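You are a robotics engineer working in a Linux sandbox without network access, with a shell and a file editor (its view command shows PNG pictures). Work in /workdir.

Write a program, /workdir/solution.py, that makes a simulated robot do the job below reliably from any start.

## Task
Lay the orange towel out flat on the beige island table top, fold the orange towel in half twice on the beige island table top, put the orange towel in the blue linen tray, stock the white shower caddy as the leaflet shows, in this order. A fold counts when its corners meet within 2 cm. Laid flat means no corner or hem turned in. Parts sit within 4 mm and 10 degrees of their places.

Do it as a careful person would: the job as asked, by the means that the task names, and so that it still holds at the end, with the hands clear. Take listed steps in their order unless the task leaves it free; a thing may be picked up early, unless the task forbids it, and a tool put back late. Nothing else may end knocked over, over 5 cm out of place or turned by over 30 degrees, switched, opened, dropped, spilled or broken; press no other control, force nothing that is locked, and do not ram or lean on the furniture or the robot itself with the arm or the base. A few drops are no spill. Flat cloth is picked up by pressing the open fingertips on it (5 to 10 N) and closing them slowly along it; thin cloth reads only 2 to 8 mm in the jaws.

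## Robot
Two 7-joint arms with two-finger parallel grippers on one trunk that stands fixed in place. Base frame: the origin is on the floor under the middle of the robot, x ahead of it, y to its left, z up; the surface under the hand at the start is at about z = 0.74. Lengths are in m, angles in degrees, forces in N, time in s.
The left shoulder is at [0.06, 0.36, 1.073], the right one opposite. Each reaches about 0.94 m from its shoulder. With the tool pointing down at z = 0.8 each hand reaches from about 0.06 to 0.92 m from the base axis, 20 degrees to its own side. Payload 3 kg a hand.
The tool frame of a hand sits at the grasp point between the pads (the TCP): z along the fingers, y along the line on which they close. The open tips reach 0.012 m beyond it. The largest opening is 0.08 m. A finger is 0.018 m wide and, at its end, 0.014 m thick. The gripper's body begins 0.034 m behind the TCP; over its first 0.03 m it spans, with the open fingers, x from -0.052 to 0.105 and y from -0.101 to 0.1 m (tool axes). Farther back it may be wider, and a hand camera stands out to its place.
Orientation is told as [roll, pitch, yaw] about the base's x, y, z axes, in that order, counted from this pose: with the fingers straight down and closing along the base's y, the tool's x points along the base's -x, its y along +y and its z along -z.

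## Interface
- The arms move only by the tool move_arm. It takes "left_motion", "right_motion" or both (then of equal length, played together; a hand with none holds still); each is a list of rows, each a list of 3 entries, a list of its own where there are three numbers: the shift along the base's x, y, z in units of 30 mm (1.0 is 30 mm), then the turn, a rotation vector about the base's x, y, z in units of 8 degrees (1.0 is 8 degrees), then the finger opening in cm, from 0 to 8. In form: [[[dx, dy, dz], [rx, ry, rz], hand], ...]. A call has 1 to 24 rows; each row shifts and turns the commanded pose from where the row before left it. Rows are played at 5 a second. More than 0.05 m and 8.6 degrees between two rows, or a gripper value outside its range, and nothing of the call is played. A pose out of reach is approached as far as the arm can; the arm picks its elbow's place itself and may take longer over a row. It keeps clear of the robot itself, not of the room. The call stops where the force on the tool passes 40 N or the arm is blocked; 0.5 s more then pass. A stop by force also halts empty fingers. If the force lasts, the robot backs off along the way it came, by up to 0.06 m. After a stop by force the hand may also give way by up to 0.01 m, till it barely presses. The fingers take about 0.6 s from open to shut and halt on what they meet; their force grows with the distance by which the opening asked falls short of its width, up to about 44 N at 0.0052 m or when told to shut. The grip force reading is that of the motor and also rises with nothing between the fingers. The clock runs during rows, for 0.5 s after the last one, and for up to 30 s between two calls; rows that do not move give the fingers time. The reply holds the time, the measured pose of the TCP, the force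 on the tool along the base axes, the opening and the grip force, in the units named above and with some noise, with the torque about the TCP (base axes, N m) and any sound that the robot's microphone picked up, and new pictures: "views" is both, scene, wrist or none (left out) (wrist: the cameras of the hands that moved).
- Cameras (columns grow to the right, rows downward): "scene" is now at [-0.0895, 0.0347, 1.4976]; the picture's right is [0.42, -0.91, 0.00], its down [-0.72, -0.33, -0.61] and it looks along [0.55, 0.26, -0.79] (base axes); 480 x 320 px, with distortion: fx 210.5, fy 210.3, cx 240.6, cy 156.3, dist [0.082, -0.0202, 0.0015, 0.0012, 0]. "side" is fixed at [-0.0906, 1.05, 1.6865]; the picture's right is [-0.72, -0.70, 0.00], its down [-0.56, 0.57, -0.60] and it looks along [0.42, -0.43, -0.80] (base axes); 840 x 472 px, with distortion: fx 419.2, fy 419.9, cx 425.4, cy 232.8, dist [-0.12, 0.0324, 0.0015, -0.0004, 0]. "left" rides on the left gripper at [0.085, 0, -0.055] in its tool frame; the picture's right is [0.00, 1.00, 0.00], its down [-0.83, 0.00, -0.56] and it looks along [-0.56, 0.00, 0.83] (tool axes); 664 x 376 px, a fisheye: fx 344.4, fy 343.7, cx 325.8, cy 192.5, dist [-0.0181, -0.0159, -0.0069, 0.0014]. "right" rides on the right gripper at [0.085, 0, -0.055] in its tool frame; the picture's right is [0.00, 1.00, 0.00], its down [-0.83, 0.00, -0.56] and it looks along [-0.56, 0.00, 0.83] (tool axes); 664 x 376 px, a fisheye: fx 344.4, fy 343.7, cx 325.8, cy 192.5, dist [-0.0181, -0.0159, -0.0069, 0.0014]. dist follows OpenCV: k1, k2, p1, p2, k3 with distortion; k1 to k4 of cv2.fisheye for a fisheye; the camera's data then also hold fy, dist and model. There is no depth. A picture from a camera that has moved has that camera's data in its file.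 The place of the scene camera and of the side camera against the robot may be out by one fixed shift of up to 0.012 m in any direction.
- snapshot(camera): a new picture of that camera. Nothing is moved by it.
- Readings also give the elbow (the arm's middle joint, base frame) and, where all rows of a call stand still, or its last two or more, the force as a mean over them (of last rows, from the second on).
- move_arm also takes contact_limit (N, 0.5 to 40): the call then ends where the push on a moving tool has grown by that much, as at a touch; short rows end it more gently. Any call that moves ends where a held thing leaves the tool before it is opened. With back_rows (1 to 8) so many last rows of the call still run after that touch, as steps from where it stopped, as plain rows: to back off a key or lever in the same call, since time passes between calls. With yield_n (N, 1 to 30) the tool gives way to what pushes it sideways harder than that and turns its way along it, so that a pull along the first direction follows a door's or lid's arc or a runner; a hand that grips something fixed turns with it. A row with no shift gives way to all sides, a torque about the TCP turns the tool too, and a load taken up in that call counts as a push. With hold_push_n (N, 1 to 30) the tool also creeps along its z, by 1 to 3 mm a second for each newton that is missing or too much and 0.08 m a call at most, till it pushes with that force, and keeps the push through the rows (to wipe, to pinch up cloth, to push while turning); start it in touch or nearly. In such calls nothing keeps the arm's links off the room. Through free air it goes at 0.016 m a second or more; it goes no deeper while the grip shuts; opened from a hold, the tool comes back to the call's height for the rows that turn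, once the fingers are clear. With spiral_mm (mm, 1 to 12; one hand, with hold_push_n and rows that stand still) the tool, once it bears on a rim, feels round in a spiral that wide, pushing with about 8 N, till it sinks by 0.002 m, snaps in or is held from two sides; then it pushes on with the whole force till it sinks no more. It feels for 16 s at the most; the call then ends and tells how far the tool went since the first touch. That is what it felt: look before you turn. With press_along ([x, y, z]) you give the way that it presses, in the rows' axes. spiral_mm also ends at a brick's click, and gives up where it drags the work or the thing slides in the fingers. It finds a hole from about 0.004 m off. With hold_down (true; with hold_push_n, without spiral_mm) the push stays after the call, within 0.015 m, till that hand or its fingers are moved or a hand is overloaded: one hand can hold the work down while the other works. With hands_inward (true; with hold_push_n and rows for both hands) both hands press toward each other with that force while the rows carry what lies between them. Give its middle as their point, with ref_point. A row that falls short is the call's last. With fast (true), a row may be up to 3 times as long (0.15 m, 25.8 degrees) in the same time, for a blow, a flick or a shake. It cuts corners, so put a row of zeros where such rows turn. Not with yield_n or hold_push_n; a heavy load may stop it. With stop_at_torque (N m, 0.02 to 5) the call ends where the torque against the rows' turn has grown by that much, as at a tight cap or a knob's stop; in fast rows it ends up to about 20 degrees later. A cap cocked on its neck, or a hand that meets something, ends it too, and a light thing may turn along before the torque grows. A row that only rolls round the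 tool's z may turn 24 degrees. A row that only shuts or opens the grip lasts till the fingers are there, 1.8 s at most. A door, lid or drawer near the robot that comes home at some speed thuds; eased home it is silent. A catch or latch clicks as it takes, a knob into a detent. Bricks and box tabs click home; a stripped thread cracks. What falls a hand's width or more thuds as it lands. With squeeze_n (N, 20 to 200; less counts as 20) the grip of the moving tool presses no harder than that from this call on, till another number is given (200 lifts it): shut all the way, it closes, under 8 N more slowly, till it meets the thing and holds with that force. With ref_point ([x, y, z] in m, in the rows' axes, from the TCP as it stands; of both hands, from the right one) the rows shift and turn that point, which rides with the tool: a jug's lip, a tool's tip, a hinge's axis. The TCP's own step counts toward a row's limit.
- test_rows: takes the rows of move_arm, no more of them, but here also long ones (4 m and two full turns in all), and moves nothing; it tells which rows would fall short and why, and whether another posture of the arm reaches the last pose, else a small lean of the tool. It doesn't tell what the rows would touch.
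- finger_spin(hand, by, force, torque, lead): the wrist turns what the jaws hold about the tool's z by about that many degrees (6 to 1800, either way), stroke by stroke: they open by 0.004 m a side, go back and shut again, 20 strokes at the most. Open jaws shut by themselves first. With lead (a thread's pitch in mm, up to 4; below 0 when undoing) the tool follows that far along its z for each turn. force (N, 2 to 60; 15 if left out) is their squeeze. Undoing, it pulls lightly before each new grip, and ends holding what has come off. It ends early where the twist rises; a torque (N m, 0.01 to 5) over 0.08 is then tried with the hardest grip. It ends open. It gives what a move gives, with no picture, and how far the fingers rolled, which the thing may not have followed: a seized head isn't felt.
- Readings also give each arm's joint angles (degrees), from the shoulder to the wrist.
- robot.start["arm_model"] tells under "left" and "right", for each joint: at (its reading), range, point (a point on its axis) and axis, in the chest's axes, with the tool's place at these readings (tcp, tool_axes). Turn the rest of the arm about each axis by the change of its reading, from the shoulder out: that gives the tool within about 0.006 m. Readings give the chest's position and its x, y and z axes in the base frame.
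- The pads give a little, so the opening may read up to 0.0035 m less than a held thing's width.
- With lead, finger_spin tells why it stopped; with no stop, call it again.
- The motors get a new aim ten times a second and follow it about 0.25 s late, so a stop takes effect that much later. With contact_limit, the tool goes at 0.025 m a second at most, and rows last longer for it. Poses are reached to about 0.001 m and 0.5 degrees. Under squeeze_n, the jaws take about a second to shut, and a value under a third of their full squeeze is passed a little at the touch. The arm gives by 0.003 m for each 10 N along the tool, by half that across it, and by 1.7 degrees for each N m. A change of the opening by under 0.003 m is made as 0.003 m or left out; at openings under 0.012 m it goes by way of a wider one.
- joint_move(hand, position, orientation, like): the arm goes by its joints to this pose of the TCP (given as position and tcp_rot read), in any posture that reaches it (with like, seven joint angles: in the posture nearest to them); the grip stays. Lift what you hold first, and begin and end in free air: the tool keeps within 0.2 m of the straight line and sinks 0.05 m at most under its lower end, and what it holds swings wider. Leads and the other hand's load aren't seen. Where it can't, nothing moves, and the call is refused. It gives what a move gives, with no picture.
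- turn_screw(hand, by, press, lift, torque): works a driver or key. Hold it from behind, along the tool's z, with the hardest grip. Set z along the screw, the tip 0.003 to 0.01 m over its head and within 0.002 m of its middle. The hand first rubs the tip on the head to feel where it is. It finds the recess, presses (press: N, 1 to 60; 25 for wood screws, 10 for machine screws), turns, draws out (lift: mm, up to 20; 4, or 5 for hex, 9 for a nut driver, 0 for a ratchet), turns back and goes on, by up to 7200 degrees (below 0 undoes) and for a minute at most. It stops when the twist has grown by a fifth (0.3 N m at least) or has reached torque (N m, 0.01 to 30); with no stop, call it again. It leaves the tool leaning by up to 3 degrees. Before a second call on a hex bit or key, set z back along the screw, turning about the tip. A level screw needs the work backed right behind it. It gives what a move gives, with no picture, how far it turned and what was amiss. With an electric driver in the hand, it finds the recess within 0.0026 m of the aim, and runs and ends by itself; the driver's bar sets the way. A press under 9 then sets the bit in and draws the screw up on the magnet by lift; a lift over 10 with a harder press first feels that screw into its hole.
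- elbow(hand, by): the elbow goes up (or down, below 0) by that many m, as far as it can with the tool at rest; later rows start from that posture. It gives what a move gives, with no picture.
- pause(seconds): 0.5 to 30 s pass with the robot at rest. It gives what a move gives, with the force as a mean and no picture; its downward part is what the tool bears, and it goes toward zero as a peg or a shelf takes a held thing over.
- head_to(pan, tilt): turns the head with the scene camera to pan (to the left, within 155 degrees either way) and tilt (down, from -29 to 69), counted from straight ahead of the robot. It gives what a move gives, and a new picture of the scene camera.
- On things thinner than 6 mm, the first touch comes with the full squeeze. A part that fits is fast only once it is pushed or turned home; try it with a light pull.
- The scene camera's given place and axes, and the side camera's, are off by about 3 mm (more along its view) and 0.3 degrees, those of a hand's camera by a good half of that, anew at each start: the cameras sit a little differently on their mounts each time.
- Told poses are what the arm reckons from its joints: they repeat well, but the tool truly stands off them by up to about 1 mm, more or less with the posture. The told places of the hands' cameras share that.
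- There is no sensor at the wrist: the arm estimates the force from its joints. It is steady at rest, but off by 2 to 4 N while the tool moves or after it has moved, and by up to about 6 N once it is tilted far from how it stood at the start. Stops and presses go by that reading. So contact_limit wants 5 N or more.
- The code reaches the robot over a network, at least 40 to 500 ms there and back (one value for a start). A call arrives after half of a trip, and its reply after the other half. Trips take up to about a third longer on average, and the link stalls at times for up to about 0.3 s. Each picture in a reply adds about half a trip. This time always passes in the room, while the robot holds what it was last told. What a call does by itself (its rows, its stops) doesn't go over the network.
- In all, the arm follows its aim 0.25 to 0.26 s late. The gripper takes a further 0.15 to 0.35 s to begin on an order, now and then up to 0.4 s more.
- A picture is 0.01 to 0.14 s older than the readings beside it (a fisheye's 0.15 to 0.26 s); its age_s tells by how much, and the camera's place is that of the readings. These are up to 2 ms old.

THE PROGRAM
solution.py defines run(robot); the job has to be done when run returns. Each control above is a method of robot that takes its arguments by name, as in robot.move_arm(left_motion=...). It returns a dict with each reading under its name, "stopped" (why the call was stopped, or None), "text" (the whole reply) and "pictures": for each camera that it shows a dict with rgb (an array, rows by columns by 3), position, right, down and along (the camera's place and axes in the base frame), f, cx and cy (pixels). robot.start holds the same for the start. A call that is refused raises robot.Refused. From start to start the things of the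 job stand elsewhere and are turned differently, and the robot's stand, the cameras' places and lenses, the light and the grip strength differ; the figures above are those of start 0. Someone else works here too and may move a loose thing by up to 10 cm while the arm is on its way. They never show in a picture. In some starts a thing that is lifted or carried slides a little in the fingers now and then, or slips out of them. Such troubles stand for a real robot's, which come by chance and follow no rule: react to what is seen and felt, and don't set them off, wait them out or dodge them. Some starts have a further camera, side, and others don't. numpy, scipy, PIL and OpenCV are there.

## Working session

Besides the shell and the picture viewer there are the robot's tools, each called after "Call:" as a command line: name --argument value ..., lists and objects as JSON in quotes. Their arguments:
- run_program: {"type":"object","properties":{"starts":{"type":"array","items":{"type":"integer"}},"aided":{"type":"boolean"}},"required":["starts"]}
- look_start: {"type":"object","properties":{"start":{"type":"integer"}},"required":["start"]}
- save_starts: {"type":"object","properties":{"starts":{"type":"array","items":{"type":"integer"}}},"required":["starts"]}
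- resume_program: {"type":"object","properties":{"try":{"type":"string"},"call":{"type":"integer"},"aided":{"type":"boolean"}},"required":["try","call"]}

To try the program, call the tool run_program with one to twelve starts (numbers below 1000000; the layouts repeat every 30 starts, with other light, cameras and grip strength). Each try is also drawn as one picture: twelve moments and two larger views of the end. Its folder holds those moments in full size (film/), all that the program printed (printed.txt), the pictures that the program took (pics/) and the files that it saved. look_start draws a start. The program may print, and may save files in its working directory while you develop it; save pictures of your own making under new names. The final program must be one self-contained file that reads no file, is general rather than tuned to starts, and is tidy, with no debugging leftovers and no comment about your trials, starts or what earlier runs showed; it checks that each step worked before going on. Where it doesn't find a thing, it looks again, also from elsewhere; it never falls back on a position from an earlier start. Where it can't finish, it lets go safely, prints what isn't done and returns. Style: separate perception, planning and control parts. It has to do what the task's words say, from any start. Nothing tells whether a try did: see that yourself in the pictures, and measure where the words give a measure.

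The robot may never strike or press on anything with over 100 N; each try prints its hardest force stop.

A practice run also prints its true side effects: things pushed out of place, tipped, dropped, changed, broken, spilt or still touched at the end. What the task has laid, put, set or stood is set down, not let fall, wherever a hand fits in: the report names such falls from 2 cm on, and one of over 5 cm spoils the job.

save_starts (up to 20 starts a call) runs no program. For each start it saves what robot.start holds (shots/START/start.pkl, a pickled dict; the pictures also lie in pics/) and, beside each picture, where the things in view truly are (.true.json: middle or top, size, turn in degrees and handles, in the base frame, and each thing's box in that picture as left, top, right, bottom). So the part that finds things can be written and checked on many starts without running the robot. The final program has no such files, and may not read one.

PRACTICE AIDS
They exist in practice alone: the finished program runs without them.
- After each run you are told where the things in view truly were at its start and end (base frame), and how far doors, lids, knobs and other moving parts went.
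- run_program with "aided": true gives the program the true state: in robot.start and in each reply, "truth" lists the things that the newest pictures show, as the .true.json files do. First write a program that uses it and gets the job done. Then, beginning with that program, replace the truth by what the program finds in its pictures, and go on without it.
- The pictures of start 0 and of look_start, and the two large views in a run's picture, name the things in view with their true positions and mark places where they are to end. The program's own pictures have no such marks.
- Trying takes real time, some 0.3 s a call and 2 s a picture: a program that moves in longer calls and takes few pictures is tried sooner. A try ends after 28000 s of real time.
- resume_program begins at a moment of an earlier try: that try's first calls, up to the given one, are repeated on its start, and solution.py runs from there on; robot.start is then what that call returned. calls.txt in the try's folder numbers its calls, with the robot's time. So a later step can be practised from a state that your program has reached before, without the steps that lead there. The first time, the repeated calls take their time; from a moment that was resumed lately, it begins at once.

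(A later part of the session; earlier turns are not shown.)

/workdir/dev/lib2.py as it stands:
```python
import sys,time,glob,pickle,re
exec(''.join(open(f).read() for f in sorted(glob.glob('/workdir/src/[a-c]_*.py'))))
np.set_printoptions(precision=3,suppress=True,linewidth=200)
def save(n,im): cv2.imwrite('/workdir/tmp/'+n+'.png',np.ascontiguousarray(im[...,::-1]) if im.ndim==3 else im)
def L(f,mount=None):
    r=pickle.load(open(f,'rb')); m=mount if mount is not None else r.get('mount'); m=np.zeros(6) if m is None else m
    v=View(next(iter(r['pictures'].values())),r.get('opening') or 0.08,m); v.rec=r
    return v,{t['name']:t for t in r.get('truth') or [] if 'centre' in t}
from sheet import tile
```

```bash
cd /workdir; sed -n '375,400p;445,466p' runs/077_start386/log.txt | cut -c1-420; ls runs/077_start386 | head -5; grep -i "hardest" -r runs/077_start386/*.txt | head
```

```text
  189 t=344 m  l: [0.5921, -0.1555, 1.3305] [19.3, -18.0, -92.8] F[0.6, 2.3, -2.9] o=0.0072 j=[30, 26, 22, 54, -12, 75, -41] r: [0.5907, -0.4639, 1.0615] [-0.2, -52.0, 90.1] F[-0.5, -1.1, -1.4] o=0.0802 j=[7, 15, -37, 108, 51, 94, -134] 
  190 t=346 m  l: [0.5921, -0.1555, 1.3305] [19.3, -18.0, -92.8] F[0.7, 2.3, -2.8] o=0.0072 j=[30, 26, 22, 54, -12, 75, -41] 
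  191 snap right take_lowest_corner [[0.634, -0.205, 0.887], [0.591, -0.135, 0.991], [0.598, -0.149, 1.266], [0.669, -0.155, 1.066]] 0.1 1.332
  192 t=350 m  l: [0.5907, 0.1694, 0.993] [0.3, 0.0, -90.0] F[-0.3, 1.1, -2.5] o=0.0068 j=[6, 8, 14, 121, -2, 51, -68] 
  193 t=352 m  r: [0.5913, -0.1197, 0.9719] [0.3, 3.0, 90.2] F[-1.9, 1.6, -1.9] o=0.0802 j=[44, 14, -20, 116, 3, 52, -67] 
  194 t=353 m  r: [0.5916, -0.1198, 0.9728] [0.3, 3.1, 90.1] F[-2.5, 1.9, -1.3] o=0.0802 j=[44, 14, -20, 116, 3, 52, -67] 
  195 snap right take_lowest_corner [[0.645, -0.15, 0.753], [0.599, 0.057, 0.749], [0.571, 0.181, 0.924], [0.666, 0.174, 0.743]] 0.24 0.993
> pinch_corner right C([ 0.648 -0.144] 117 103) real=1016
  196 test every row is in reach
> pinch {right: P([0.6323, -0.1137, 0.755] z=[0.0, 0.0, -1.0] x=-63.4)} gently=False real=1017
> pressing_height 1 real=1017
< pressing_height 0.7581
  197 t=356 m  r: [0.6327, -0.1142, 0.8175] [-0.2, -0.2, 116.6] F[-1.6, 2.8, -1.6] o=0.0551 j=[34, 35, -12, 110, 12, 36, -101] 
  198 t=358 m  r: [0.6324, -0.1136, 0.7836] [0.4, -0.1, 116.6] F[-2.7, 1.4, -0.7] o=0.0551 j=[34, 39, -10, 109, 12, 34, -101] 
  199 t=359 m {'contact_limit': 12} r: [0.6314, -0.1143, 0.7586] [0.0, 0.2, 116.6] F[-1.5, 1.8, -0.7] o=0.0551 j=[33, 42, -10, 108, 12, 31, -101] 
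  200 t=361 m {'hold_push_n': 8} r: [0.6324, -0.1135, 0.7525] [0.1, 0.0, 116.5] F[-0.7, 2.1, -0.7] o=0.0133 j=[33, 43, -9, 108, 12, 30, -101] stopped in row 4 (right hand): the force on the tool passed its limit at 40 N (the reading
  201 t=362 m {'hold_push_n': 8} r: [0.6319, -0.1138, 0.7526] [0.3, -0.2, 116.6] F[0.2, 2.0, 1.2] o=0.0528 j=[32, 43, -9, 108, 12, 31, -101] stopped in row 2 (right hand): the force on the tool passed its limit at 40 N (the reading
  202 t=363 m  r: [0.6316, -0.1137, 0.7827] [-0.1, 0.0, 116.6] F[-0.2, 2.7, -0.9] o=0.0578 j=[33, 39, -10, 110, 11, 32, -101] 
  203 t=365 m {'contact_limit': 12} r: [0.633, -0.1149, 0.7581] [-0.2, 0.0, 116.6] F[-2.2, 1.2, 0.5] o=0.0578 j=[32, 42, -9, 108, 11, 30, -101] 
  204 t=367 m {'hold_push_n': 11} r: [0.634, -0.1141, 0.7523] [-0.2, 0.0, 116.5] F[0.4, 1.2, -0.7] o=0.046 j=[32, 43, -8, 108, 11, 30, -101] stopped in row 4 (right hand): the force on the tool passed its limit at 40 N (the reading
  205 t=369 m {'hold_push_n': 8} r: [0.6336, -0.1148, 0.7523] [-0.1, 0.0, 116.6] F[-1.5, 1.4, -0.4] o=0.0046 j=[32, 43, -8, 108, 11, 30, -101] stopped in row 1 (right hand): the force on the tool passed its limit at 40 N (the reading
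  206 t=370 m  r: [0.633, -0.1137, 0.7833] [0.2, -0.3, 116.6] F[0.2, 0.7, -0.4] o=0.0612 j=[32, 39, -8, 109, 10, 33, -100] 
  207 t=372 m {'contact_limit': 12} r: [0.6323, -0.113, 0.7581] [-0.1, 0.0, 116.6] F[0.1, 0.6, 0.5] o=0.0612 j=[31, 42, -8, 108, 10, 30, -100] 
  208 t=373 m {'hold_push_n': 14} r: [0.632, -0.1128, 0.7522] [0.0, 0.0, 116.6] F[-2.1, 2.4, 1.6] o=0.0612 j=[31, 42, -8, 108, 10, 30, -100] stopped in row 3 (right hand): the force on the tool passed its limit at 40 N (the reading
  209 t=375 m {'hold_push_n': 8} r: [0.6325, -0.1124, 0.7522] [0.0, -0.1, 116.6] F[-0.4, -0.1, 1.5] o=0.049 j=[31, 43, -8, 108, 10, 30, -100] stopped in row 2 (right hand): the force on the tool passed its limit at 40 N (the reading
  210 t=376 m  r: [0.6328, -0.1129, 0.8015] [0.0, -0.1, 116.6] F[-2.0, 0.5, -1.9] o=0.0612 j=[32, 36, -8, 110, 9, 34, -99] 
  232 t=424 m  l: [0.5907, -0.0022, 0.9718] [0.1, 2.9, -89.8] F[2.1, 1.1, -0.6] o=0.0798 j=[27, 23, 9, 102, -7, 57, -50] 
  233 snap left take_lowest_corner [[0.606, -0.359, 1.078], [0.596, -0.333, 0.83], [0.67, -0.035, 0.752], [0.573, -0.192, 0.744]] 0.24 1.082
> pinch_corner left C([ 0.67  -0.041] -118 86) real=1269
  234 test every row is in reach
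> pinch {left: P([0.6544, -0.0716, 0.755] z=[0.0, 0.0, -1.0] x=62.5)} gently=False real=1271
> pressing_height 1 real=1271
< pressing_height 0.7581
  235 t=427 m  l: [0.6546, -0.072, 0.8186] [-0.3, 0.0, -117.5] F[0.8, 2.3, -1.1] o=0.0547 j=[27, 52, 13, 78, -13, 52, -75] 
  236 t=428 m  l: [0.654, -0.0715, 0.7827] [0.1, 0.2, -117.5] F[-0.1, 1.5, 0.1] o=0.0547 j=[27, 56, 12, 77, -14, 48, -75] 
  237 t=429 m {'contact_limit': 12} l: [0.6545, -0.0713, 0.7584] [0.2, -0.2, -117.5] F[-1.6, 0.0, -0.5] o=0.0547 j=[27, 59, 12, 76, -14, 47, -75] 
  238 t=431 m {'hold_push_n': 8} l: [0.656, -0.0723, 0.7529] [-0.2, 0.0, -117.5] F[-0.9, 1.5, -1.0] o=0.0266 j=[27, 60, 12, 74, -14, 48, -75] stopped in row 4 (left hand): the force on the tool passed its limit at 40 N (the readings
  239 t=432 m {'hold_push_n': 8} l: [0.6569, -0.0727, 0.7528] [0.0, 0.0, -117.5] F[-0.2, 1.8, -0.8] o=0.0312 j=[27, 60, 12, 74, -14, 47, -75] stopped in row 2 (left hand): the force on the tool passed its limit at 40 N (the readings
  240 t=434 m  l: [0.6539, -0.0719, 0.7828] [0.0, 0.0, -117.5] F[0.7, 0.7, -1.0] o=0.0574 j=[27, 56, 12, 77, -14, 49, -75] 
  241 t=436 m {'contact_limit': 12} l: [0.6548, -0.0717, 0.7585] [0.0, 0.0, -117.5] F[0.5, 1.6, 0.1] o=0.0574 j=[27, 59, 12, 75, -14, 47, -75] 
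  242 t=437 m {'hold_push_n': 11} l: [0.6551, -0.0723, 0.7526] [-0.1, -0.1, -117.5] F[0.1, 1.5, 0.2] o=0.016 j=[27, 60, 12, 74, -14, 47, -75] stopped in row 4 (left hand): the force on the tool passed its limit at 40 N (the readings
  243 t=439 m {'hold_push_n': 8} l: [0.6567, -0.0731, 0.7524] [0.0, 0.0, -117.5] F[1.8, 2.2, 5.4] o=0.0578 j=[27, 60, 12, 74, -14, 47, -75] 
  244 t=441 m  l: [0.6526, -0.0713, 0.7793] [0.0, 0.0, -117.5] F[0.9, 0.8, -1.9] o=0.0608 j=[27, 56, 13, 77, -14, 48, -74] 
  245 t=442 m {'contact_limit': 12} l: [0.6546, -0.0717, 0.7583] [0.0, 0.0, -117.5] F[0.9, 0.6, -1.5] o=0.0608 j=[27, 59, 12, 75, -14, 47, -74] 
  246 t=444 m {'hold_push_n': 14} l: [0.6563, -0.0727, 0.7527] [0.0, -0.1, -117.5] F[-0.1, 1.5, 4.1] o=0.0247 j=[27, 60, 12, 74, -14, 47, -74] stopped in row 4 (left hand): the force on the tool passed its limit at 40 N (the readings
  247 t=446 m {'hold_push_n': 8} l: [0.6572, -0.0731, 0.7525] [-0.1, 0.0, -117.5] F[0.2, 1.1, -0.1] o=0.0281 j=[27, 60, 12, 74, -14, 48, -74] stopped in row 2 (left hand): the force on the tool passed its limit at 40 N (the readings
  248 t=447 m  l: [0.6573, -0.0731, 0.8024] [0.0, 0.0, -117.5] F[0.8, -0.6, 0.0] o=0.0612 j=[26, 54, 13, 76, -14, 51, -75] 
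! pinch: the fingers did not get hold of the cloth
calls.txt
film
film.png
log.txt
pics
```

```bash
cd /workdir; cat dev/raw.py; grep -n "snap" runs/077_start386/log.txt | sed -n '18,40p' | cut -c1-200
```

```text
import sys; sys.path.insert(0,'/workdir/dev')
from lib2 import *
# raw.py ncols W RUN_START:call ...
ims=[]; W=int(sys.argv[2])
for a in sys.argv[3:]:
    r,cs=a.split(':'); run,s=r.split('_')
    for c in cs.split(','):
        f=glob.glob(f'/workdir/runs/{run}_start{s}/snap_{int(c):03d}_*')[0]
        im=np.asarray(next(iter(pickle.load(open(f,'rb'))['pictures'].values()))['rgb']); im=np.ascontiguousarray(cv2.resize(im,(W,W*376//664),interpolation=cv2.INTER_AREA))
        cv2.putText(im,f'{s}:{c}',(4,16),0,0.5,(0,0,255),2); ims.append(im)
save('a',tile(ims,int(sys.argv[1])))
123:  65 snap left c_survey
126:  68 snap left c_survey
129:  71 snap left c_survey
132:  74 snap left c_survey
136:  77 snap left c_locate_caddy
170:  85 snap right look [[0.666, -0.03, 0.742], [0.793, -0.094, 0.752], [0.786, -0.05, 0.773], [0.548, 0.018, 0.743]] 0.24 0.806
194:  95 snap right take_lowest_corner [[0.58, -0.168, 1.088], [0.595, -0.136, 1.297], [0.707, -0.184, 0.91], [0.531, -0.179, 0.805]] 0.12 1.327
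198:  99 snap right take_lowest_corner [[0.562, 0.155, 0.835], [0.587, 0.23, 1.052], [0.681, 0.065, 0.743], [0.498, -0.085, 0.752]] 0.26 1.071
225:  114 snap left take_short_hem [[0.553, 0.067, 0.743], [0.531, 0.167, 0.743], [0.699, -0.108, 0.743], [0.573, -0.354, 0.788]] 0.46 0.82
259:  134 snap right look [[0.472, 0.048, 0.755], [0.417, 0.029, 0.686], [0.82, 0.102, 0.756], [0.849, -0.183, 0.755]] 0.63 0.771
275:  141 snap right look [[0.54, 0.04, 0.755], [0.433, 0.025, 0.743], [0.903, 0.079, 0.743], [0.909, -0.213, 0.754]] 0.67 0.769
291:  148 snap right look [[0.55, 0.042, 0.755], [0.443, 0.026, 0.743], [0.918, 0.084, 0.743], [0.915, -0.211, 0.754]] 0.67 0.77
321:  162 snap right take_lowest_corner [[0.657, -0.14, 1.1], [0.593, -0.128, 1.303], [0.531, -0.152, 0.905], [0.61, -0.238, 0.807]] 0.13 1.329
325:  166 snap right take_lowest_corner [[0.651, 0.22, 0.85], [0.592, 0.241, 1.072], [0.562, 0.065, 0.743], [0.573, -0.09, 0.75]] 0.33 1.087
353:  181 snap right look [[0.67, 0.007, 0.743], [0.544, -0.016, 0.743], [0.683, -0.049, 0.743], [0.682, -0.177, 0.747]] 0.3 0.806
377:  191 snap right take_lowest_corner [[0.634, -0.205, 0.887], [0.591, -0.135, 0.991], [0.598, -0.149, 1.266], [0.669, -0.155, 1.066]] 0.1 1.332
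381:  195 snap right take_lowest_corner [[0.645, -0.15, 0.753], [0.599, 0.057, 0.749], [0.571, 0.181, 0.924], [0.666, 0.174, 0.743]] 0.24 0.993
418:  219 snap right look [[0.761, -0.162, 0.753], [0.65, 0.03, 0.748], [0.547, 0.007, 0.743], [0.73, -0.029, 0.778]] 0.28 0.8
442:  229 snap left take_lowest_corner [[0.607, 0.001, 1.323], [0.576, -0.003, 1.087], [0.645, 0.066, 0.815], [0.56, 0.026, 0.902]] 0.1 1.329
446:  233 snap left take_lowest_corner [[0.606, -0.359, 1.078], [0.596, -0.333, 0.83], [0.67, -0.035, 0.752], [0.573, -0.192, 0.744]] 0.24 1.082
482:  256 snap right look [[0.477, -0.029, 0.748], [0.68, -0.099, 0.755], [0.7, 0.002, 0.743], [0.652, -0.016, 0.742]] 0.24 0.802
506:  266 snap right take_lowest_corner [[0.55, -0.207, 1.001], [0.679, -0.165, 1.207], [0.577, -0.144, 1.113], [0.643, -0.138, 0.971]] 0.13 1.344
510:  270 snap right take_lowest_corner [[0.527, -0.127, 0.743], [0.688, 0.061, 0.791], [0.555, 0.024, 0.743], [0.628, -0.12, 0.743]] 0.26 0.917
```

```bash
cd /workdir; python dev/raw.py 2 600 077_386:195,233; cat runs/077_start386/printed.txt | tail -20; ls runs/077_start386 | grep -v snap
```

```text
calls.txt
film
film.png
log.txt
pics
printed.txt
solution.py
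```

View /workdir/tmp/a.png

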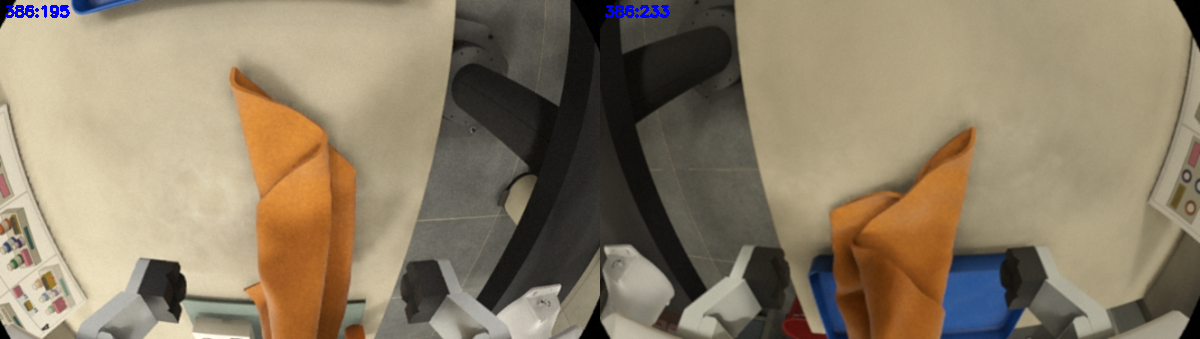

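```bash
cd /workdir; cat > dev/cl.sh <<'EOF'
#!/bin/bash
# cl.sh RUN_START from_t : caddy log in brief
awk -v T0=$2 '/ t=[0-9]+ /{match($0,/t=[0-9]+/); t=substr($0,RSTART+2,RLENGTH-2)+0} t>=T0 && (/^(Look|Not|END|! |= held|= find|=    |= pose_in)/ || /^> (survey|pick|insert|stand|let_go)/ || /^< (in_reach|insert)/ || /stopped in/ && !/as was a/) {print t": "$0}' /workdir/runs/${1%_*}_start${1#*_}/log.txt | cut -c1-${3:-220}
EOF
chmod +x dev/cl.sh; dev/cl.sh 077_361 871 200 | grep -v "pose_in_pocket .* None"
```

```text
871: Not done: GUARD towel
871: > let_go real=2649
872: > survey real=2650
904: = find_items 
904: =    green P([0.3732, 0.9123, 0.7875] z=[0.0, 0.0, 1.0] x=1.9) vs true [2.2 0.3 0.5] t0 y-179.0
904: =    blue P([0.4791, 0.8825, 0.7575] z=[0.08, 1.0, 0.0] x=85.3) vs true [ 4.1  1.5 -0.5] t90 y-2.0
904: =    orange P([0.3954, 0.7559, 0.7975] z=[0.0, 0.0, 1.0] x=1.5) vs true [1.4 0.9 0.5] t0 y113.0
904: =    purple P([0.6964, 0.6142, 0.755] z=[0.89, 0.46, 0.0] x=27.2) vs true [2.4 0.2 0. ] t90 y119.0
904: =    pink P([0.4218, 0.6175, 0.773] z=[0.0, 0.0, 1.0] x=-14.0) vs true [1.8 1.5 0. ] t0 y-14.0
904: =    yellow P([0.3287, 0.7079, 0.773] z=[0.0, 0.0, 1.0] x=1.0) vs true [1.7 0.9 0. ] t0 y-178.0 cpu=6.4
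917: < in_reach T(green c=1.1 G([ 0.   0.  46.5] w=24) pick=[0.3732, 0.9123, 0.834][0, 0, 17] drop=[0.5851, 0.7636, 0.85][0, 0, 15])
934: > pick T(green c=1.1 G([ 0.   0.  46.5] w=24) pick=[0.3742, 0.9134, 0.834][0, 0, 15] drop=[0.5851, 0.7636, 0.85][0, 0, 15]) real=2741
944: = held_pose green SAME P([0.5853, 0.7631, 0.8511] z=[-0.0, 0.0, 1.0] x=15.1) vs true [2.3 0.1 0.1] t0 y-178.0 shift [0. 0. 0.] turn [0. 0. 0.] cpu=0.0
944: > insert green G([ 0.   0.  46.5] w=24) P([0.5854, 0.7633, 0.85] z=[-0.0, -0.0, -1.0] x=-164.9) real=2757
955: = pose_in_pocket green h=-0.3 z=[-0. -0.  1.] vs true [3.4 1.3 0.5] t0 y-178.0 cpu=0.0
955: < insert True
955: < in_reach T(blue c=15.8 G([ 4.   0.  16.5] w=35) pick=[0.4805, 0.8989, 0.7615][0, -30, -95] drop=[0.5854, 0.6973, 0.828][0, 60, -90])
977: > pick T(blue c=15.8 G([ 4.   0.  16.5] w=35) pick=[0.4783, 0.8975, 0.7615][0, -30, -93] drop=[0.5854, 0.6973, 0.828][0, 60, -90]) real=2804
991: = held_pose blue SAME P([0.5861, 0.7012, 0.8513] z=[0.0, -0.0, 1.0] x=-90.1) vs true [1.1 0.2 0.3] t1 y7.0 shift [0. 0. 0.] turn [0. 0. 0.] cpu=0.0
991: > insert blue G([ 4.   0.  16.5] w=35) P([0.5864, 0.6984, 0.828] z=[-0.0, 0.87, -0.5] x=90.0) real=2825
1006:   474 t=1006 m {'hold_push_n': 5, 'spiral_mm': 4, 'press_along': [0, 0, -1]} l: [0.5864, 0.6949, 0.8202] [0.5, 60.5, -88.3] F[1.9, -0.7, 0.8] o=0.0338 j=[-16, 37, -6, 114, -89, 52, -34] stopped 
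1011: = pose_in_pocket blue h=-2.7 z=[ 0.01 -0.01  1.  ] vs true [1.4 3.4 0.5] t0 y9.0 cpu=0.0
1011: < insert True
1011: < in_reach T(orange c=1.0 G([ 0.   0.  46.5] w=24) pick=[0.3954, 0.7559, 0.844][0, 0, 2] drop=[0.5864, 0.6404, 0.85][0, 0, 0])
1030: > pick T(orange c=1.0 G([ 0.   0.  46.5] w=24) pick=[0.3956, 0.7567, 0.844][0, 0, 1] drop=[0.5864, 0.6404, 0.85][0, 0, 0]) real=2894
1040: = held_pose orange SAME P([0.5863, 0.6404, 0.8516] z=[0.0, 0.01, 1.0] x=-0.2) vs true [ 2.3  0.4 -0.4] t1 y111.0 shift [0. 0. 0.] turn [0. 0. 0.] cpu=0.0
1040: > insert orange G([ 0.   0.  46.5] w=24) P([0.5856, 0.6392, 0.85] z=[0.0, -0.0, -1.0] x=-180.0) real=2906
1051: = pose_in_pocket orange h=0.6 z=[-0. -0.  1.] vs true [2.6 1.2 0.5] t0 y112.0 cpu=0.0
1051: < insert True
1051: < in_reach T(pink c=1.4 G([-16.   0.  17.] w=22) pick=[0.4063, 0.6213, 0.79][0, 0, -14] drop=[0.5227, 0.5033, 0.78][0, 0, -44])
1084: > pick T(pink c=1.4 G([-16.   0.  17.] w=22) pick=[0.4063, 0.6213, 0.79][0, 0, -14] drop=[0.5227, 0.5033, 0.78][0, 0, -44]) real=2984
1095: = held_pose pink SAME P([0.5341, 0.492, 0.7829] z=[-0.0, -0.0, 1.0] x=-44.0) vs true [ 1.1  0.  -0.1] t0 y-44.0 shift [0. 0. 0.] turn [0. 0. 0.] cpu=0.0
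1095: > stand pink G([-16.   0.  17.] w=22) P([0.5227, 0.5033, 0.78] z=[0.0, -0.0, -1.0] x=136.0) real=3000
1101: ! transfer: the hand has no room to take the item
1101: Looking at the items anew: the hand has no room to take the item
1101: > let_go real=3020
1113: > survey real=3031
1142: = pose_in_pocket green h=-0.2 z=[-0.02  0.    1.  ] vs true [2.6 1.5 0.5] t0 y-178.0 cpu=0.1
1142: = pose_in_pocket blue h=-1.4 z=[ 0.01 -0.01  1.  ] vs true [0.6 2.5 0.5] t0 y9.0 cpu=0.1
1142: = pose_in_pocket orange h=-0.6 z=[-0.01 -0.    1.  ] vs true [2.6 1.5 0.5] t0 y112.0 cpu=0.1
1142: = find_items 
1142: =    purple P([0.6965, 0.6144, 0.755] z=[0.88, 0.47, 0.0] x=28.1) vs true [2.5 0.4 0. ] t90 y119.0
1142: =    pink P([0.5354, 0.4934, 0.763] z=[0.0, 0.0, 1.0] x=-44.5) vs true [2.4 1.4 0. ] t0 y-44.0
1142: =    yellow P([0.3285, 0.7084, 0.773] z=[0.0, 0.0, 1.0] x=1.3) vs true [1.5 1.4 0. ] t0 y-178.0 cpu=2.1
1142: < in_reach T(purple c=10.2 G([-4.  -0.  -4.5] w=30) pick=[0.6925, 0.6123, 0.759][0, -15, 28] drop=[0.418, 0.9498, 0.759][0, -15, 148])
1168: > pick T(purple c=10.5 G([-4.  -0.  -4.5] w=30) pick=[0.6927, 0.6123, 0.759][0, -15, 29] drop=[0.418, 0.9498, 0.759][0, -15, 148]) real=3120
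1182: = held_pose purple SLIP P([0.4147, 0.9513, 0.7661] z=[-0.82, 0.51, -0.26] x=-32.9) vs true [ 0.7  0.3 -8.9] t90 y-122.0 shift [ 3.5 -0.4  8. ] turn [-0.  15.1 -0. ] cpu=0.0
1186: = held_pose purple SAME P([0.4142, 0.9523, 0.7751] z=[-0.85, 0.53, 0.0] x=118.7) vs true [-0.8  2.3 -7.9] t75 y-112.0 shift [0. 0. 0.] turn [0. 0. 0.] cpu=0.0
1186: > stand purple G([-11.4   0.4  -6.3] w=30) P([0.4194, 0.9485, 0.7664] z=[-0.42, 0.27, -0.87] x=-32.0) real=3151
1192: < in_reach T(purple c=10.8 G([-4.   0.  10.5] w=30) pick=[0.4053, 0.9573, 0.759][0, 52, 148] drop=[0.4102, 0.9521, 0.788][0, -38, 0])
1205: Not done: GUARD caddy
1213: END 1212.8 real=3197
```

```bash
cd /workdir; dev/cl.sh 077_367 868 230 | grep -v "pose_in_pocket .* None"
```

```text
868: Not done: GUARD towel
868: > let_go real=2800
869: > survey real=2802
898: = find_items 
898: =    green P([0.5608, 0.3864, 0.7975] z=[0.0, 0.0, 1.0] x=-0.1) vs true [-0.2 -0.6  0.5] t0 y29.0
898: =    blue P([0.6028, 0.4569, 0.7975] z=[0.0, 0.0, 1.0] x=-1.7) vs true [-0.2 -1.1  0.5] t0 y-134.0
898: =    orange P([0.6168, 0.3551, 0.7975] z=[0.0, 0.0, 1.0] x=1.3) vs true [-0.2 -0.9  0.5] t0 y-178.0
898: =    purple P([0.5533, 0.6037, 0.755] z=[0.86, -0.5, 0.0] x=-30.3) vs true [ 0.3 -1.3  0. ] t90 y60.0
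898: =    pink P([0.4937, 0.4373, 0.773] z=[0.0, 0.0, 1.0] x=30.3) vs true [-0.3 -0.7  0. ] t0 y30.0
898: =    yellow P([0.4959, 0.3109, 0.773] z=[0.0, 0.0, 1.0] x=124.9) vs true [-0.1 -1.1  0. ] t0 y126.0 cpu=4.0
898: < in_reach T(green c=1.0 G([ 0.   0.  46.5] w=24) pick=[0.5608, 0.3864, 0.844][0, 0, -45] drop=[0.7338, 0.4114, 0.85][0, 0, -45])
912: > pick T(green c=1.1 G([ 0.   0.  46.5] w=24) pick=[0.5607, 0.3862, 0.844][0, 0, -42] drop=[0.7338, 0.4114, 0.85][0, 0, -45]) real=2864
920:   465 t=920 m  l: [0.5607, 0.3862, 0.9533] [0.1, 0.1, -41.8] F[-0.4, 0.1, -2.9] o=0.0 j=[-22, 2, 19, 135, -1, 43, -44] stopped in row 4 (left hand): the held thing left the tool; the commanded pose is now the 
920: ! go_over: the left hand lost what it held
920: ! set_down: the left hand lost what it held
920: ! transfer: the left hand lost what it held
920: Looking at the items anew: the left hand lost what it held
920: > let_go real=2872
920: > survey real=2873
946: = find_items 
946: =    green P([0.5593, 0.3841, 0.7975] z=[0.0, 0.0, 1.0] x=-3.7) vs true [ 0.3 -0.9  0.5] t0 y23.0
946: =    blue P([0.6027, 0.457, 0.7975] z=[0.0, 0.0, 1.0] x=3.8) vs true [-0.3 -1.   0.5] t0 y-134.0
946: =    orange P([0.6167, 0.3554, 0.7975] z=[0.0, 0.0, 1.0] x=-0.4) vs true [-0.3 -0.6  0.5] t0 y-178.0
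946: =    purple P([0.5527, 0.6045, 0.755] z=[0.86, -0.51, 0.0] x=-30.8) vs true [-0.3 -0.5  0. ] t90 y60.0
946: =    pink P([0.4935, 0.4374, 0.773] z=[0.0, 0.0, 1.0] x=30.2) vs true [-0.5 -0.6  0. ] t0 y30.0
946: =    yellow P([0.4954, 0.311, 0.773] z=[0.0, 0.0, 1.0] x=124.9) vs true [-0.6 -1.   0. ] t0 y126.0 cpu=4.2
946: < in_reach T(green c=1.1 G([ 0.   0.  46.5] w=24) pick=[0.5593, 0.3841, 0.844][0, 0, -49] drop=[0.7336, 0.4116, 0.85][0, 0, -45])
962: > pick T(green c=1.0 G([ 0.   0.  46.5] w=24) pick=[0.5591, 0.3839, 0.844][0, 0, -48] drop=[0.7336, 0.4116, 0.85][0, 0, -45]) real=2941
976: = held_pose green SAME P([0.7333, 0.4115, 0.8519] z=[-0.0, 0.0, 1.0] x=-44.6) vs true [ 0.3 -0.5 -0.1] t0 y26.0 shift [0. 0. 0.] turn [0. 0. 0.] cpu=0.0
976: > insert green G([ 0.   0.  46.5] w=24) P([0.7334, 0.4115, 0.85] z=[-0.0, 0.0, -1.0] x=135.0) real=2964
986: = pose_in_pocket green h=-2.5 z=[ 0. -0.  1.] vs true [ 0.4 -1.5  0.5] t0 y26.0 cpu=0.0
986: < insert True
986: < in_reach T(blue c=1.0 G([ 0.   0.  46.5] w=24) pick=[0.6027, 0.457, 0.844][0, 0, -41] drop=[0.7334, 0.3495, 0.85][0, 0, -45])
997: > pick T(blue c=1.1 G([ 0.   0.  46.5] w=24) pick=[0.6028, 0.4568, 0.844][0, 0, -44] drop=[0.7334, 0.3495, 0.85][0, 0, -45]) real=2992
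1006: = held_pose blue SAME P([0.7331, 0.3489, 0.8518] z=[-0.0, 0.0, 1.0] x=-45.0) vs true [ 0.1 -1.1 -0.2] t1 y-134.0 shift [0. 0. 0.] turn [0. 0. 0.] cpu=0.0
1006: > insert blue G([ 0.   0.  46.5] w=24) P([0.7337, 0.3492, 0.85] z=[-0.0, -0.0, -1.0] x=135.0) real=3005
1015: = pose_in_pocket blue h=-0.6 z=[0.01 0.   1.  ] vs true [-1.3 -0.8  0.5] t0 y-134.0 cpu=0.0
1015: < insert True
1015: < in_reach T(orange c=1.0 G([ 0.   0.  46.5] w=24) pick=[0.6167, 0.3554, 0.844][0, 0, -45] drop=[0.7337, 0.2872, 0.85][0, 0, -45])
1026: > pick T(orange c=1.0 G([ 0.   0.  46.5] w=24) pick=[0.6168, 0.3552, 0.844][0, 0, -46] drop=[0.7337, 0.2872, 0.85][0, 0, -45]) real=3040
1034: = held_pose orange SAME P([0.7338, 0.2872, 0.851] z=[-0.0, 0.0, 1.0] x=-44.9) vs true [ 0.8 -1.8  0. ] t1 y-177.0 shift [0. 0. 0.] turn [0. 0. 0.] cpu=0.0
1034: > insert orange G([ 0.   0.  46.5] w=24) P([0.7336, 0.287, 0.85] z=[0.0, -0.0, -1.0] x=135.0) real=3054
1044: = pose_in_pocket orange h=0.4 z=[-0.  0.  1.] vs true [-0.4 -1.   0.5] t0 y-178.0 cpu=0.0
1044: < insert True
1044: < in_reach T(purple c=4.4 G([-4.   0.  10.5] w=30) pick=[0.5618, 0.5991, 0.759][0, 0, -31] drop=[0.5129, 0.545, 0.759][0, 0, 29])
1064: > pick T(purple c=4.4 G([-4.   0.  10.5] w=30) pick=[0.5623, 0.5982, 0.759][0, 0, -30] drop=[0.5129, 0.545, 0.759][0, 0, 29]) real=3104
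1073: = held_pose purple SLIP P([0.5018, 0.5389, 0.7703] z=[0.85, 0.48, -0.23] x=-151.2) vs true [-1.2 -1.1 -4.7] t90 y118.0 shift [ 1.5 -0.3  5. ] turn [-0.  13.1 -0. ] cpu=0.0
1077: = held_pose purple SLIP P([0.5015, 0.5381, 0.766] z=[0.81, 0.45, -0.37] x=-150.4) vs true [ -2.5  -1.9 -14. ] t77 y69.0 shift [ 4.6 -0.2  7.9] turn [-0.  21.9 -0. ] cpu=0.0
1077: ! set_down: the purple deodorant bottle sits too badly in the fingers
1077: ! transfer: the purple deodorant bottle sits too badly in the fingers
1077: Looking at the items anew: the purple deodorant bottle sits too badly in the fingers
1077: > let_go real=3128
1091: > survey real=3151
1121: = pose_in_pocket green h=-1.4 z=[-0.01  0.01  1.  ] vs true [ 0.7 -1.6  0.5] t0 y26.0 cpu=0.1
1121: = pose_in_pocket blue h=-2.1 z=[0.01 0.   1.  ] vs true [-1.3 -0.6  0.5] t0 y-134.0 cpu=0.1
1121: = pose_in_pocket orange h=-1.1 z=[-0. -0.  1.] vs true [-0.3 -0.6  0.5] t0 y-178.0 cpu=0.1
1121: = find_items 
1121: =    purple P([0.4945, 0.5441, 0.755] z=[0.86, -0.51, 0.0] x=-30.5) vs true [-0.5 -0.9  0. ] t90 y60.0
1121: =    pink P([0.4937, 0.4373, 0.773] z=[0.0, 0.0, 1.0] x=30.5) vs true [-0.3 -0.7  0. ] t0 y30.0
1121: =    yellow P([0.4954, 0.311, 0.773] z=[0.0, 0.0, 1.0] x=124.9) vs true [-0.6 -1.   0. ] t0 y126.0 cpu=2.0
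1121: < in_reach T(purple c=6.1 G([-4.   0.   1.5] w=30) pick=[0.4958, 0.5433, 0.759][0, 0, -30] drop=[0.6237, 0.6214, 0.759][0, 0, 90])
1138: > pick T(purple c=6.1 G([-4.   0.   1.5] w=30) pick=[0.4959, 0.5429, 0.759][0, 0, -30] drop=[0.6237, 0.6214, 0.759][0, 0, 90]) real=3232
1150: = held_pose purple SAME P([0.624, 0.6198, 0.7753] z=[0.01, 1.0, -0.0] x=-166.8) vs true [-0.  -0.2  0.3] t90 y-180.0 shift [0. 0. 0.] turn [0. 0. 0.] cpu=0.0
1150: > stand purple G([-4.   0.   1.5] w=30) P([0.6237, 0.6214, 0.759] z=[-0.0, 0.0, -1.0] x=-90.5) real=3257
1156: < in_reach T(purple c=10.2 G([-4.   0.  10.5] w=30) pick=[0.6242, 0.6307, 0.759][0, 52, 90] drop=[0.6209, 0.6227, 0.788][0, -38, -45])
1169:   615 t=1169 m  l: [0.6253, 0.6292, 0.8151] [0.5, 52.2, 89.9] F[-2.2, 0.9, -2.2] o=0.0418 j=[-25, 56, -18, 76, 51, 94, 32] stopped in row 17 (left hand): the arm was blocked; the commanded pose is now the measured
1169: ! go_over: stopped in row 17 (left hand): the arm was blocked; the commanded pose is now the measured one
1169: ! approach: stopped in row 17 (left hand): the arm was blocked; the commanded pose is now the measured one
1169: ! transfer: stopped in row 17 (left hand): the arm was blocked; the commanded pose is now the measured one
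1169: Looking at the items anew: stopped in row 17 (left hand): the arm was blocked; the commanded pose is now the measured one
1169: > let_go real=3295
1171: > survey real=3299
1200: Not done: GUARD caddy
1207: END 1207.3 real=3367
```

```bash
cd /workdir; grep -n -B12 -A3 "t=1169 m" runs/077_start367/log.txt | cut -c1-300 | head -40; grep -n -B2 "held_pose purple" runs/077_start36[17]/log.txt | grep -v "^--" | cut -c1-260; grep -n "def held_pose" -A42 src/b_see.py
```

```text
1291-> transfer generator real=3267
1292-> in_reach [3] real=3271
1293-  611 test every row is in reach
1294-< in_reach T(purple c=10.2 G([-4.   0.  10.5] w=30) pick=[0.6242, 0.6307, 0.759][0, 52, 90] drop=[0.6209, 0.6227, 0.788][0, -38, -45])
1295-> approach T(purple c=10.2 G([-4.   0.  10.5] w=30) pick=[0.6242, 0.6307, 0.759][0, 52, 90] drop=[0.6209, 0.6227, 0.788][0, -38, -45]) [3] real=3276
1296-> go_over P([0.6098, 0.6203, 0.89] z=[0.21, -0.0, -0.98] x=179.8) pts grip=0.0800 real=3276
1297-  612 t=1163 m  l: [0.6092, 0.6205, 0.8905] [-0.2, -12.0, -0.2] F[0.6, 0.4, -3.1] o=0.0799 j=[-6, 22, -19, 122, 26, 28, -46] 
1298-> look real=3282
1299-  613 t=1164 m  l: [0.6093, 0.6203, 0.8904] [-0.2, -12.0, -0.2] F[0.6, 0.3, -3.2] o=0.0799 j=[-6, 22, -19, 122, 26, 28, -46] 
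1300-  614 snap left c_look
1301-< look View
1302-> go_over P([0.6242, 0.6307, 0.81] z=[-0.0, -0.79, -0.62] x=-90.3) pts grip=0.0420 real=3286
1303:  615 t=1169 m  l: [0.6253, 0.6292, 0.8151] [0.5, 52.2, 89.9] F[-2.2, 0.9, -2.2] o=0.0418 j=[-25, 56, -18, 76, 51, 94, 32] stopped in row 17 (left hand): the arm was blocked; the commanded pose is now the measured
1304-! go_over: stopped in row 17 (left hand): the arm was blocked; the commanded pose is now the measured one
1305-! approach: stopped in row 17 (left hand): the arm was blocked; the commanded pose is now the measured one
1306-! transfer: stopped in row 17 (left hand): the arm was blocked; the commanded pose is now the measured one
runs/077_start361/log.txt-143-  67 snap left c_look
runs/077_start361/log.txt-144-< look View
runs/077_start361/log.txt:145:= held_pose purple SAME P([0.6944, 0.6109, 0.7744] z=[0.87, 0.49, -0.0] x=-96.2) vs true [ 0.4 -1.1  0.4] t90 y119.0 shift [0. 0. 0.] turn [0. 0. 0.] cpu=0.0
runs/077_start361/log.txt-1170-  551 snap left c_look
runs/077_start361/log.txt-1171-< look View
runs/077_start361/log.txt:1172:= held_pose purple SLIP P([0.4147, 0.9513, 0.7661] z=[-0.82, 0.51, -0.26] x=-32.9) vs true [ 0.7  0.3 -8.9] t90 y-122.0 shift [ 3.5 -0.4  8. ] turn [-0.  15.1 -0. ] cpu=0.0
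runs/077_start361/log.txt-1180-  554 snap left c_look
runs/077_start361/log.txt-1181-< look View
runs/077_start361/log.txt:1182:= held_pose purple SAME P([0.4142, 0.9523, 0.7751] z=[-0.85, 0.53, 0.0] x=118.7) vs true [-0.8  2.3 -7.9] t75 y-112.0 shift [0. 0. 0.] turn [0. 0. 0.] cpu=0.0
runs/077_start367/log.txt-98-  51 snap left c_look
runs/077_start367/log.txt-99-< look View
runs/077_start367/log.txt:100:= held_pose purple SLIP P([0.5619, 0.599, 0.7675] z=[0.98, -0.01, -0.21] x=178.1) vs true [-1.1 -1.  -5.5] t87 y75.0 shift [ 2.1 -1.   7. ] turn [-0. 12.  0.] cpu=0.0
runs/077_start367/log.txt-108-  54 snap left c_look
runs/077_start367/log.txt-109-< look View
runs/077_start367/log.txt:110:= held_pose purple SLIP P([0.5627, 0.6, 0.7814] z=[0.98, -0.02, 0.21] x=-1.9) vs true [-0.3 -1.   0.4] t75 y36.0 shift [-0.8  0.3 -6.4] turn [  0.  -11.6   0.1] cpu=0.0
runs/077_start367/log.txt-118-  57 snap left c_look
runs/077_start367/log.txt-119-< look View
runs/077_start367/log.txt:120:= held_pose purple SLIP P([0.5632, 0.5997, 0.7682] z=[0.98, -0.02, -0.2] x=178.6) vs true [-0.8 -1.3 -5.8] t87 y74.0 shift [ 0.4 -0.2  6.6] turn [-0.  11.6 -0. ] cpu=0.0
runs/077_start367/log.txt-128-  60 snap left c_look
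runs/077_start367/log.txt-129-< look View
runs/077_start367/log.txt:130:= held_pose purple SLIP P([0.5628, 0.5998, 0.7815] z=[0.98, -0.02, 0.19] x=-2.2) vs true [-0.2 -1.2  0.5] t75 y37.0 shift [-0.4 -0.1 -6.5] turn [  0.  -11.5   0. ] cpu=0.0
runs/077_start367/log.txt-138-  63 snap left c_look
runs/077_start367/log.txt-139-< look View
runs/077_start367/log.txt:140:= held_pose purple SLIP P([0.5632, 0.5996, 0.7684] z=[0.98, -0.02, -0.19] x=179.1) vs true [-0.8 -1.4 -5.6] t86 y71.0 shift [ 0.5 -0.   6.6] turn [ 0.  11.6  0. ] cpu=0.0
runs/077_start367/log.txt-148-  66 snap left c_look
runs/077_start367/log.txt-149-< look View
runs/077_start367/log.txt:150:= held_pose purple SLIP P([0.5629, 0.5997, 0.7811] z=[0.98, -0.02, 0.2] x=0.2) vs true [-0.1 -1.3  0.1] t75 y38.0 shift [-0.4  0.  -6.3] turn [  0.  -12.1   0. ] cpu=0.0
runs/077_start367/log.txt-1179-  563 snap left c_look
runs/077_start367/log.txt-1180-< look View
runs/077_start367/log.txt:1181:= held_pose purple SLIP P([0.5018, 0.5389, 0.7703] z=[0.85, 0.48, -0.23] x=-151.2) vs true [-1.2 -1.1 -4.7] t90 y118.0 shift [ 1.5 -0.3  5. ] turn [-0.  13.1 -0. ] cpu=0.0
runs/077_start367/log.txt-1189-  566 snap left c_look
runs/077_start367/log.txt-1190-< look View
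runs/077_start367/log.txt:1191:= held_pose purple SLIP P([0.5015, 0.5381, 0.766] z=[0.81, 0.45, -0.37] x=-150.4) vs true [ -2.5  -1.9 -14. ] t77 y69.0 shift [ 4.6 -0.2  7.9] turn [-0.  21.9 -0. ] cpu=0.0
runs/077_start367/log.txt-1279-  607 snap left c_look
runs/077_start367/log.txt-1280-< look View
runs/077_start367/log.txt:1281:= held_pose purple SAME P([0.624, 0.6198, 0.7753] z=[0.01, 1.0, -0.0] x=-166.8) vs true [-0.  -0.2  0.3] t90 y-180.0 shift [0. 0. 0.] turn [0. 0. 0.] cpu=0.0
415:def held_pose(item, pose, grip, view):
416-    """The pose of the item between the fingers: the given one, unless the view shows a slip; None if it shows neither."""
417-    silhouettes = silhouettes_at(item, pose, [view], 0.025)
418-    found, misfit = fit_pose(item, pose, silhouettes, along_axes(SLIPPING, grip[1]), [], (0.006, 0.002, 0.0))
419-    if misfit < 0.35:
420-        return found if norm(carried(item.skin, found) - carried(item.skin, pose)).max() > 0.009 else pose
421-    return pose if paint_misfit(item, pose, silhouettes, []) < 0.3 else None
422-
423-
424-def pose_in_pocket(item, caddy, views, others):
425-    """The pose of an item that stands in its pocket, home or not, upright or cocked; None if it does not show there."""
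426-    home = seat(item, caddy)
427-    silhouettes = silhouettes_at(item, raised(home, 0.01), views)
428-    tries = [(raised(home, height), SINKING, 0.0) for height in (0.0, 0.015)]
429-    tries += [((home[0] + Z * 0.015, home[1] @ turn(tilt * Y)), along_axes(COCKING, home[1]), 0.25)
430-              for tilt in (() if item.round else (-25, 25))]
431-    fits = []
432-    for start, freedoms, doubt in tries:
433-        found, misfit = fit_pose(item, start, silhouettes, freedoms, others)
434-        if not doubt or found[0][2] - item.reach_down(found[1]) > CADDY_TOP_Z - POCKET_DEPTH - 0.002:
435-            fits.append((misfit + paint_misfit(item, found, silhouettes, others) + doubt, found))
436-    misfit, found = min(fits, key=lambda fit: fit[0])
437-    return found if misfit < 0.8 and norm((found[0] - home[0])[:2]) < 0.012 else None
438-
439-
440-def is_home(item, pose, caddy, within):
441-    return pose is not None and pose[0][2] < seat(item, caddy)[0][2] + within and is_upright(pose, 8)
442-
443-
444-def likely_places(item, views, low, high):
445-    """The places that lie close to a patch of the item's colour in the most views."""
446-    points = lattice(np.arange(low[0], high[0], 0.008), np.arange(low[1], high[1], 0.008),
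447-                     np.arange(TABLE_Z + 0.012, BOARD_Z + item.height * 0.7, 0.01)).reshape(-1, 3)
448-    scores = np.zeros(len(points))
449-    for view in views:
450-        labels, large = colour_patches(view, item.colour)
451-        apart = view.sample(ndimage.distance_transform_edt(labels == 0), points) * norm(points - view.place) / view.focal[0]
452-        scores += view.sample(view.usable & (1 - large), points) * (np.exp(-(apart / 0.02) ** 2) - 0.25) * labels.any()
453-    places = []
454-    while len(places) < 3 and scores.max() > 1.0:
455-        near = norm(points - points[scores.argmax()]) < 0.06
456-        places.append(points[near & (scores > 0.8 * scores.max())].mean(0))
457-        scores[near] = 0
```

```bash
cd /workdir; grep -h "held_pose" runs/0[5-7]*_start*/log.txt | grep SLIP | cut -c1-220 | awk '{print}' | tail -50; grep -h "held_pose" runs/0[5-7]*_start*/log.txt | wc -l
```

```text
= held_pose purple SLIP P([0.5531, 0.3444, 0.7979] z=[0.02, -0.07, 1.0] x=-74.8) vs true [ 2.1 -5.6 -1.1] t1 y49.0 shift [-5.3  0.2  3.5] turn [ 0.   4.7 -0. ] cpu=0.0
= held_pose purple SLIP P([0.5603, 0.6, 0.77] z=[0.97, -0.01, -0.23] x=178.3) vs true [ 0.3  0.  -5. ] t90 y92.0 shift [ 1.  -1.   5.1] turn [-0.  13.2 -0.1] cpu=0.0
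= held_pose purple SLIP P([0.5606, 0.6015, 0.7809] z=[0.98, -0.0, 0.18] x=-1.4) vs true [ 0.6 -0.5 -0.1] t78 y44.0 shift [-0.1 -0.3 -5.7] turn [ -0.  -10.6  -0.1] cpu=0.0
= held_pose purple SLIP P([0.5626, 0.601, 0.7697] z=[0.98, -0.01, -0.18] x=177.3) vs true [ 0.6 -1.  -5.3] t88 y80.0 shift [ 0.3 -0.3  5.4] turn [-0.  10.5 -0. ] cpu=0.0
= held_pose purple SLIP P([0.561, 0.6015, 0.7802] z=[0.98, -0.01, 0.18] x=-0.6) vs true [ 1.  -0.5  0.2] t77 y44.0 shift [-0.7  0.2 -5.4] turn [ -0.  -10.5  -0.1] cpu=0.0
= held_pose purple SLIP P([0.5618, 0.601, 0.7693] z=[0.98, -0.01, -0.18] x=-179.8) vs true [ 0.8 -0.  -5.7] t88 y79.0 shift [ 0.8 -0.2  5.7] turn [ 0.  10.7  0. ] cpu=0.0
= held_pose purple SLIP P([0.5612, 0.6019, 0.7804] z=[0.98, -0.01, 0.18] x=-0.8) vs true [ 0.2 -0.1  0.4] t77 y44.0 shift [-0.5  0.3 -5.8] turn [ -0.  -10.7  -0. ] cpu=0.0
= held_pose purple SLIP P([0.3836, 0.8688, 0.7988] z=[0.17, -0.04, 0.98] x=-15.1) vs true [ 2.6 -2.2  0.8] t1 y-139.0 shift [-3.2 -0.5  3. ] turn [ 0.  10.5 -0.1] cpu=0.0
= held_pose purple SLIP P([0.4077, 0.9549, 0.7609] z=[0.77, -0.4, -0.49] x=152.8) vs true [ -4.3   1.9 -13.1] t90 y-117.0 shift [ 4.3 -0.5 13.5] turn [-0.  29.3 -0.1] cpu=0.0
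= held_pose orange SLIP P([0.4103, 0.9505, 0.7684] z=[0.81, -0.53, -0.26] x=146.5) vs true [-0.7  0.5 -9.6] t90 y-124.0 shift [ 3.9 -0.3  8.3] turn [-0.  14.9 -0. ] cpu=0.0
= held_pose purple SLIP P([0.4147, 0.9513, 0.7661] z=[-0.82, 0.51, -0.26] x=-32.9) vs true [ 0.7  0.3 -8.9] t90 y-122.0 shift [ 3.5 -0.4  8. ] turn [-0.  15.1 -0. ] cpu=0.0
= held_pose green SLIP P([0.419, 0.4856, 0.8016] z=[-0.01, 0.03, 1.0] x=-60.4) vs true [ 0.  -1.4 -0.4] t2 y62.0 shift [-3.9 -0.7  6.2] turn [ 0.1 -2.2 -0.1] cpu=0.0
= held_pose purple SLIP P([0.5619, 0.599, 0.7675] z=[0.98, -0.01, -0.21] x=178.1) vs true [-1.1 -1.  -5.5] t87 y75.0 shift [ 2.1 -1.   7. ] turn [-0. 12.  0.] cpu=0.0
= held_pose purple SLIP P([0.5627, 0.6, 0.7814] z=[0.98, -0.02, 0.21] x=-1.9) vs true [-0.3 -1.   0.4] t75 y36.0 shift [-0.8  0.3 -6.4] turn [  0.  -11.6   0.1] cpu=0.0
= held_pose purple SLIP P([0.5632, 0.5997, 0.7682] z=[0.98, -0.02, -0.2] x=178.6) vs true [-0.8 -1.3 -5.8] t87 y74.0 shift [ 0.4 -0.2  6.6] turn [-0.  11.6 -0. ] cpu=0.0
= held_pose purple SLIP P([0.5628, 0.5998, 0.7815] z=[0.98, -0.02, 0.19] x=-2.2) vs true [-0.2 -1.2  0.5] t75 y37.0 shift [-0.4 -0.1 -6.5] turn [  0.  -11.5   0. ] cpu=0.0
= held_pose purple SLIP P([0.5632, 0.5996, 0.7684] z=[0.98, -0.02, -0.19] x=179.1) vs true [-0.8 -1.4 -5.6] t86 y71.0 shift [ 0.5 -0.   6.6] turn [ 0.  11.6  0. ] cpu=0.0
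= held_pose purple SLIP P([0.5629, 0.5997, 0.7811] z=[0.98, -0.02, 0.2] x=0.2) vs true [-0.1 -1.3  0.1] t75 y38.0 shift [-0.4  0.  -6.3] turn [  0.  -12.1   0. ] cpu=0.0
= held_pose purple SLIP P([0.5018, 0.5389, 0.7703] z=[0.85, 0.48, -0.23] x=-151.2) vs true [-1.2 -1.1 -4.7] t90 y118.0 shift [ 1.5 -0.3  5. ] turn [-0.  13.1 -0. ] cpu=0.0
= held_pose purple SLIP P([0.5015, 0.5381, 0.766] z=[0.81, 0.45, -0.37] x=-150.4) vs true [ -2.5  -1.9 -14. ] t77 y69.0 shift [ 4.6 -0.2  7.9] turn [-0.  21.9 -0. ] cpu=0.0
199
```

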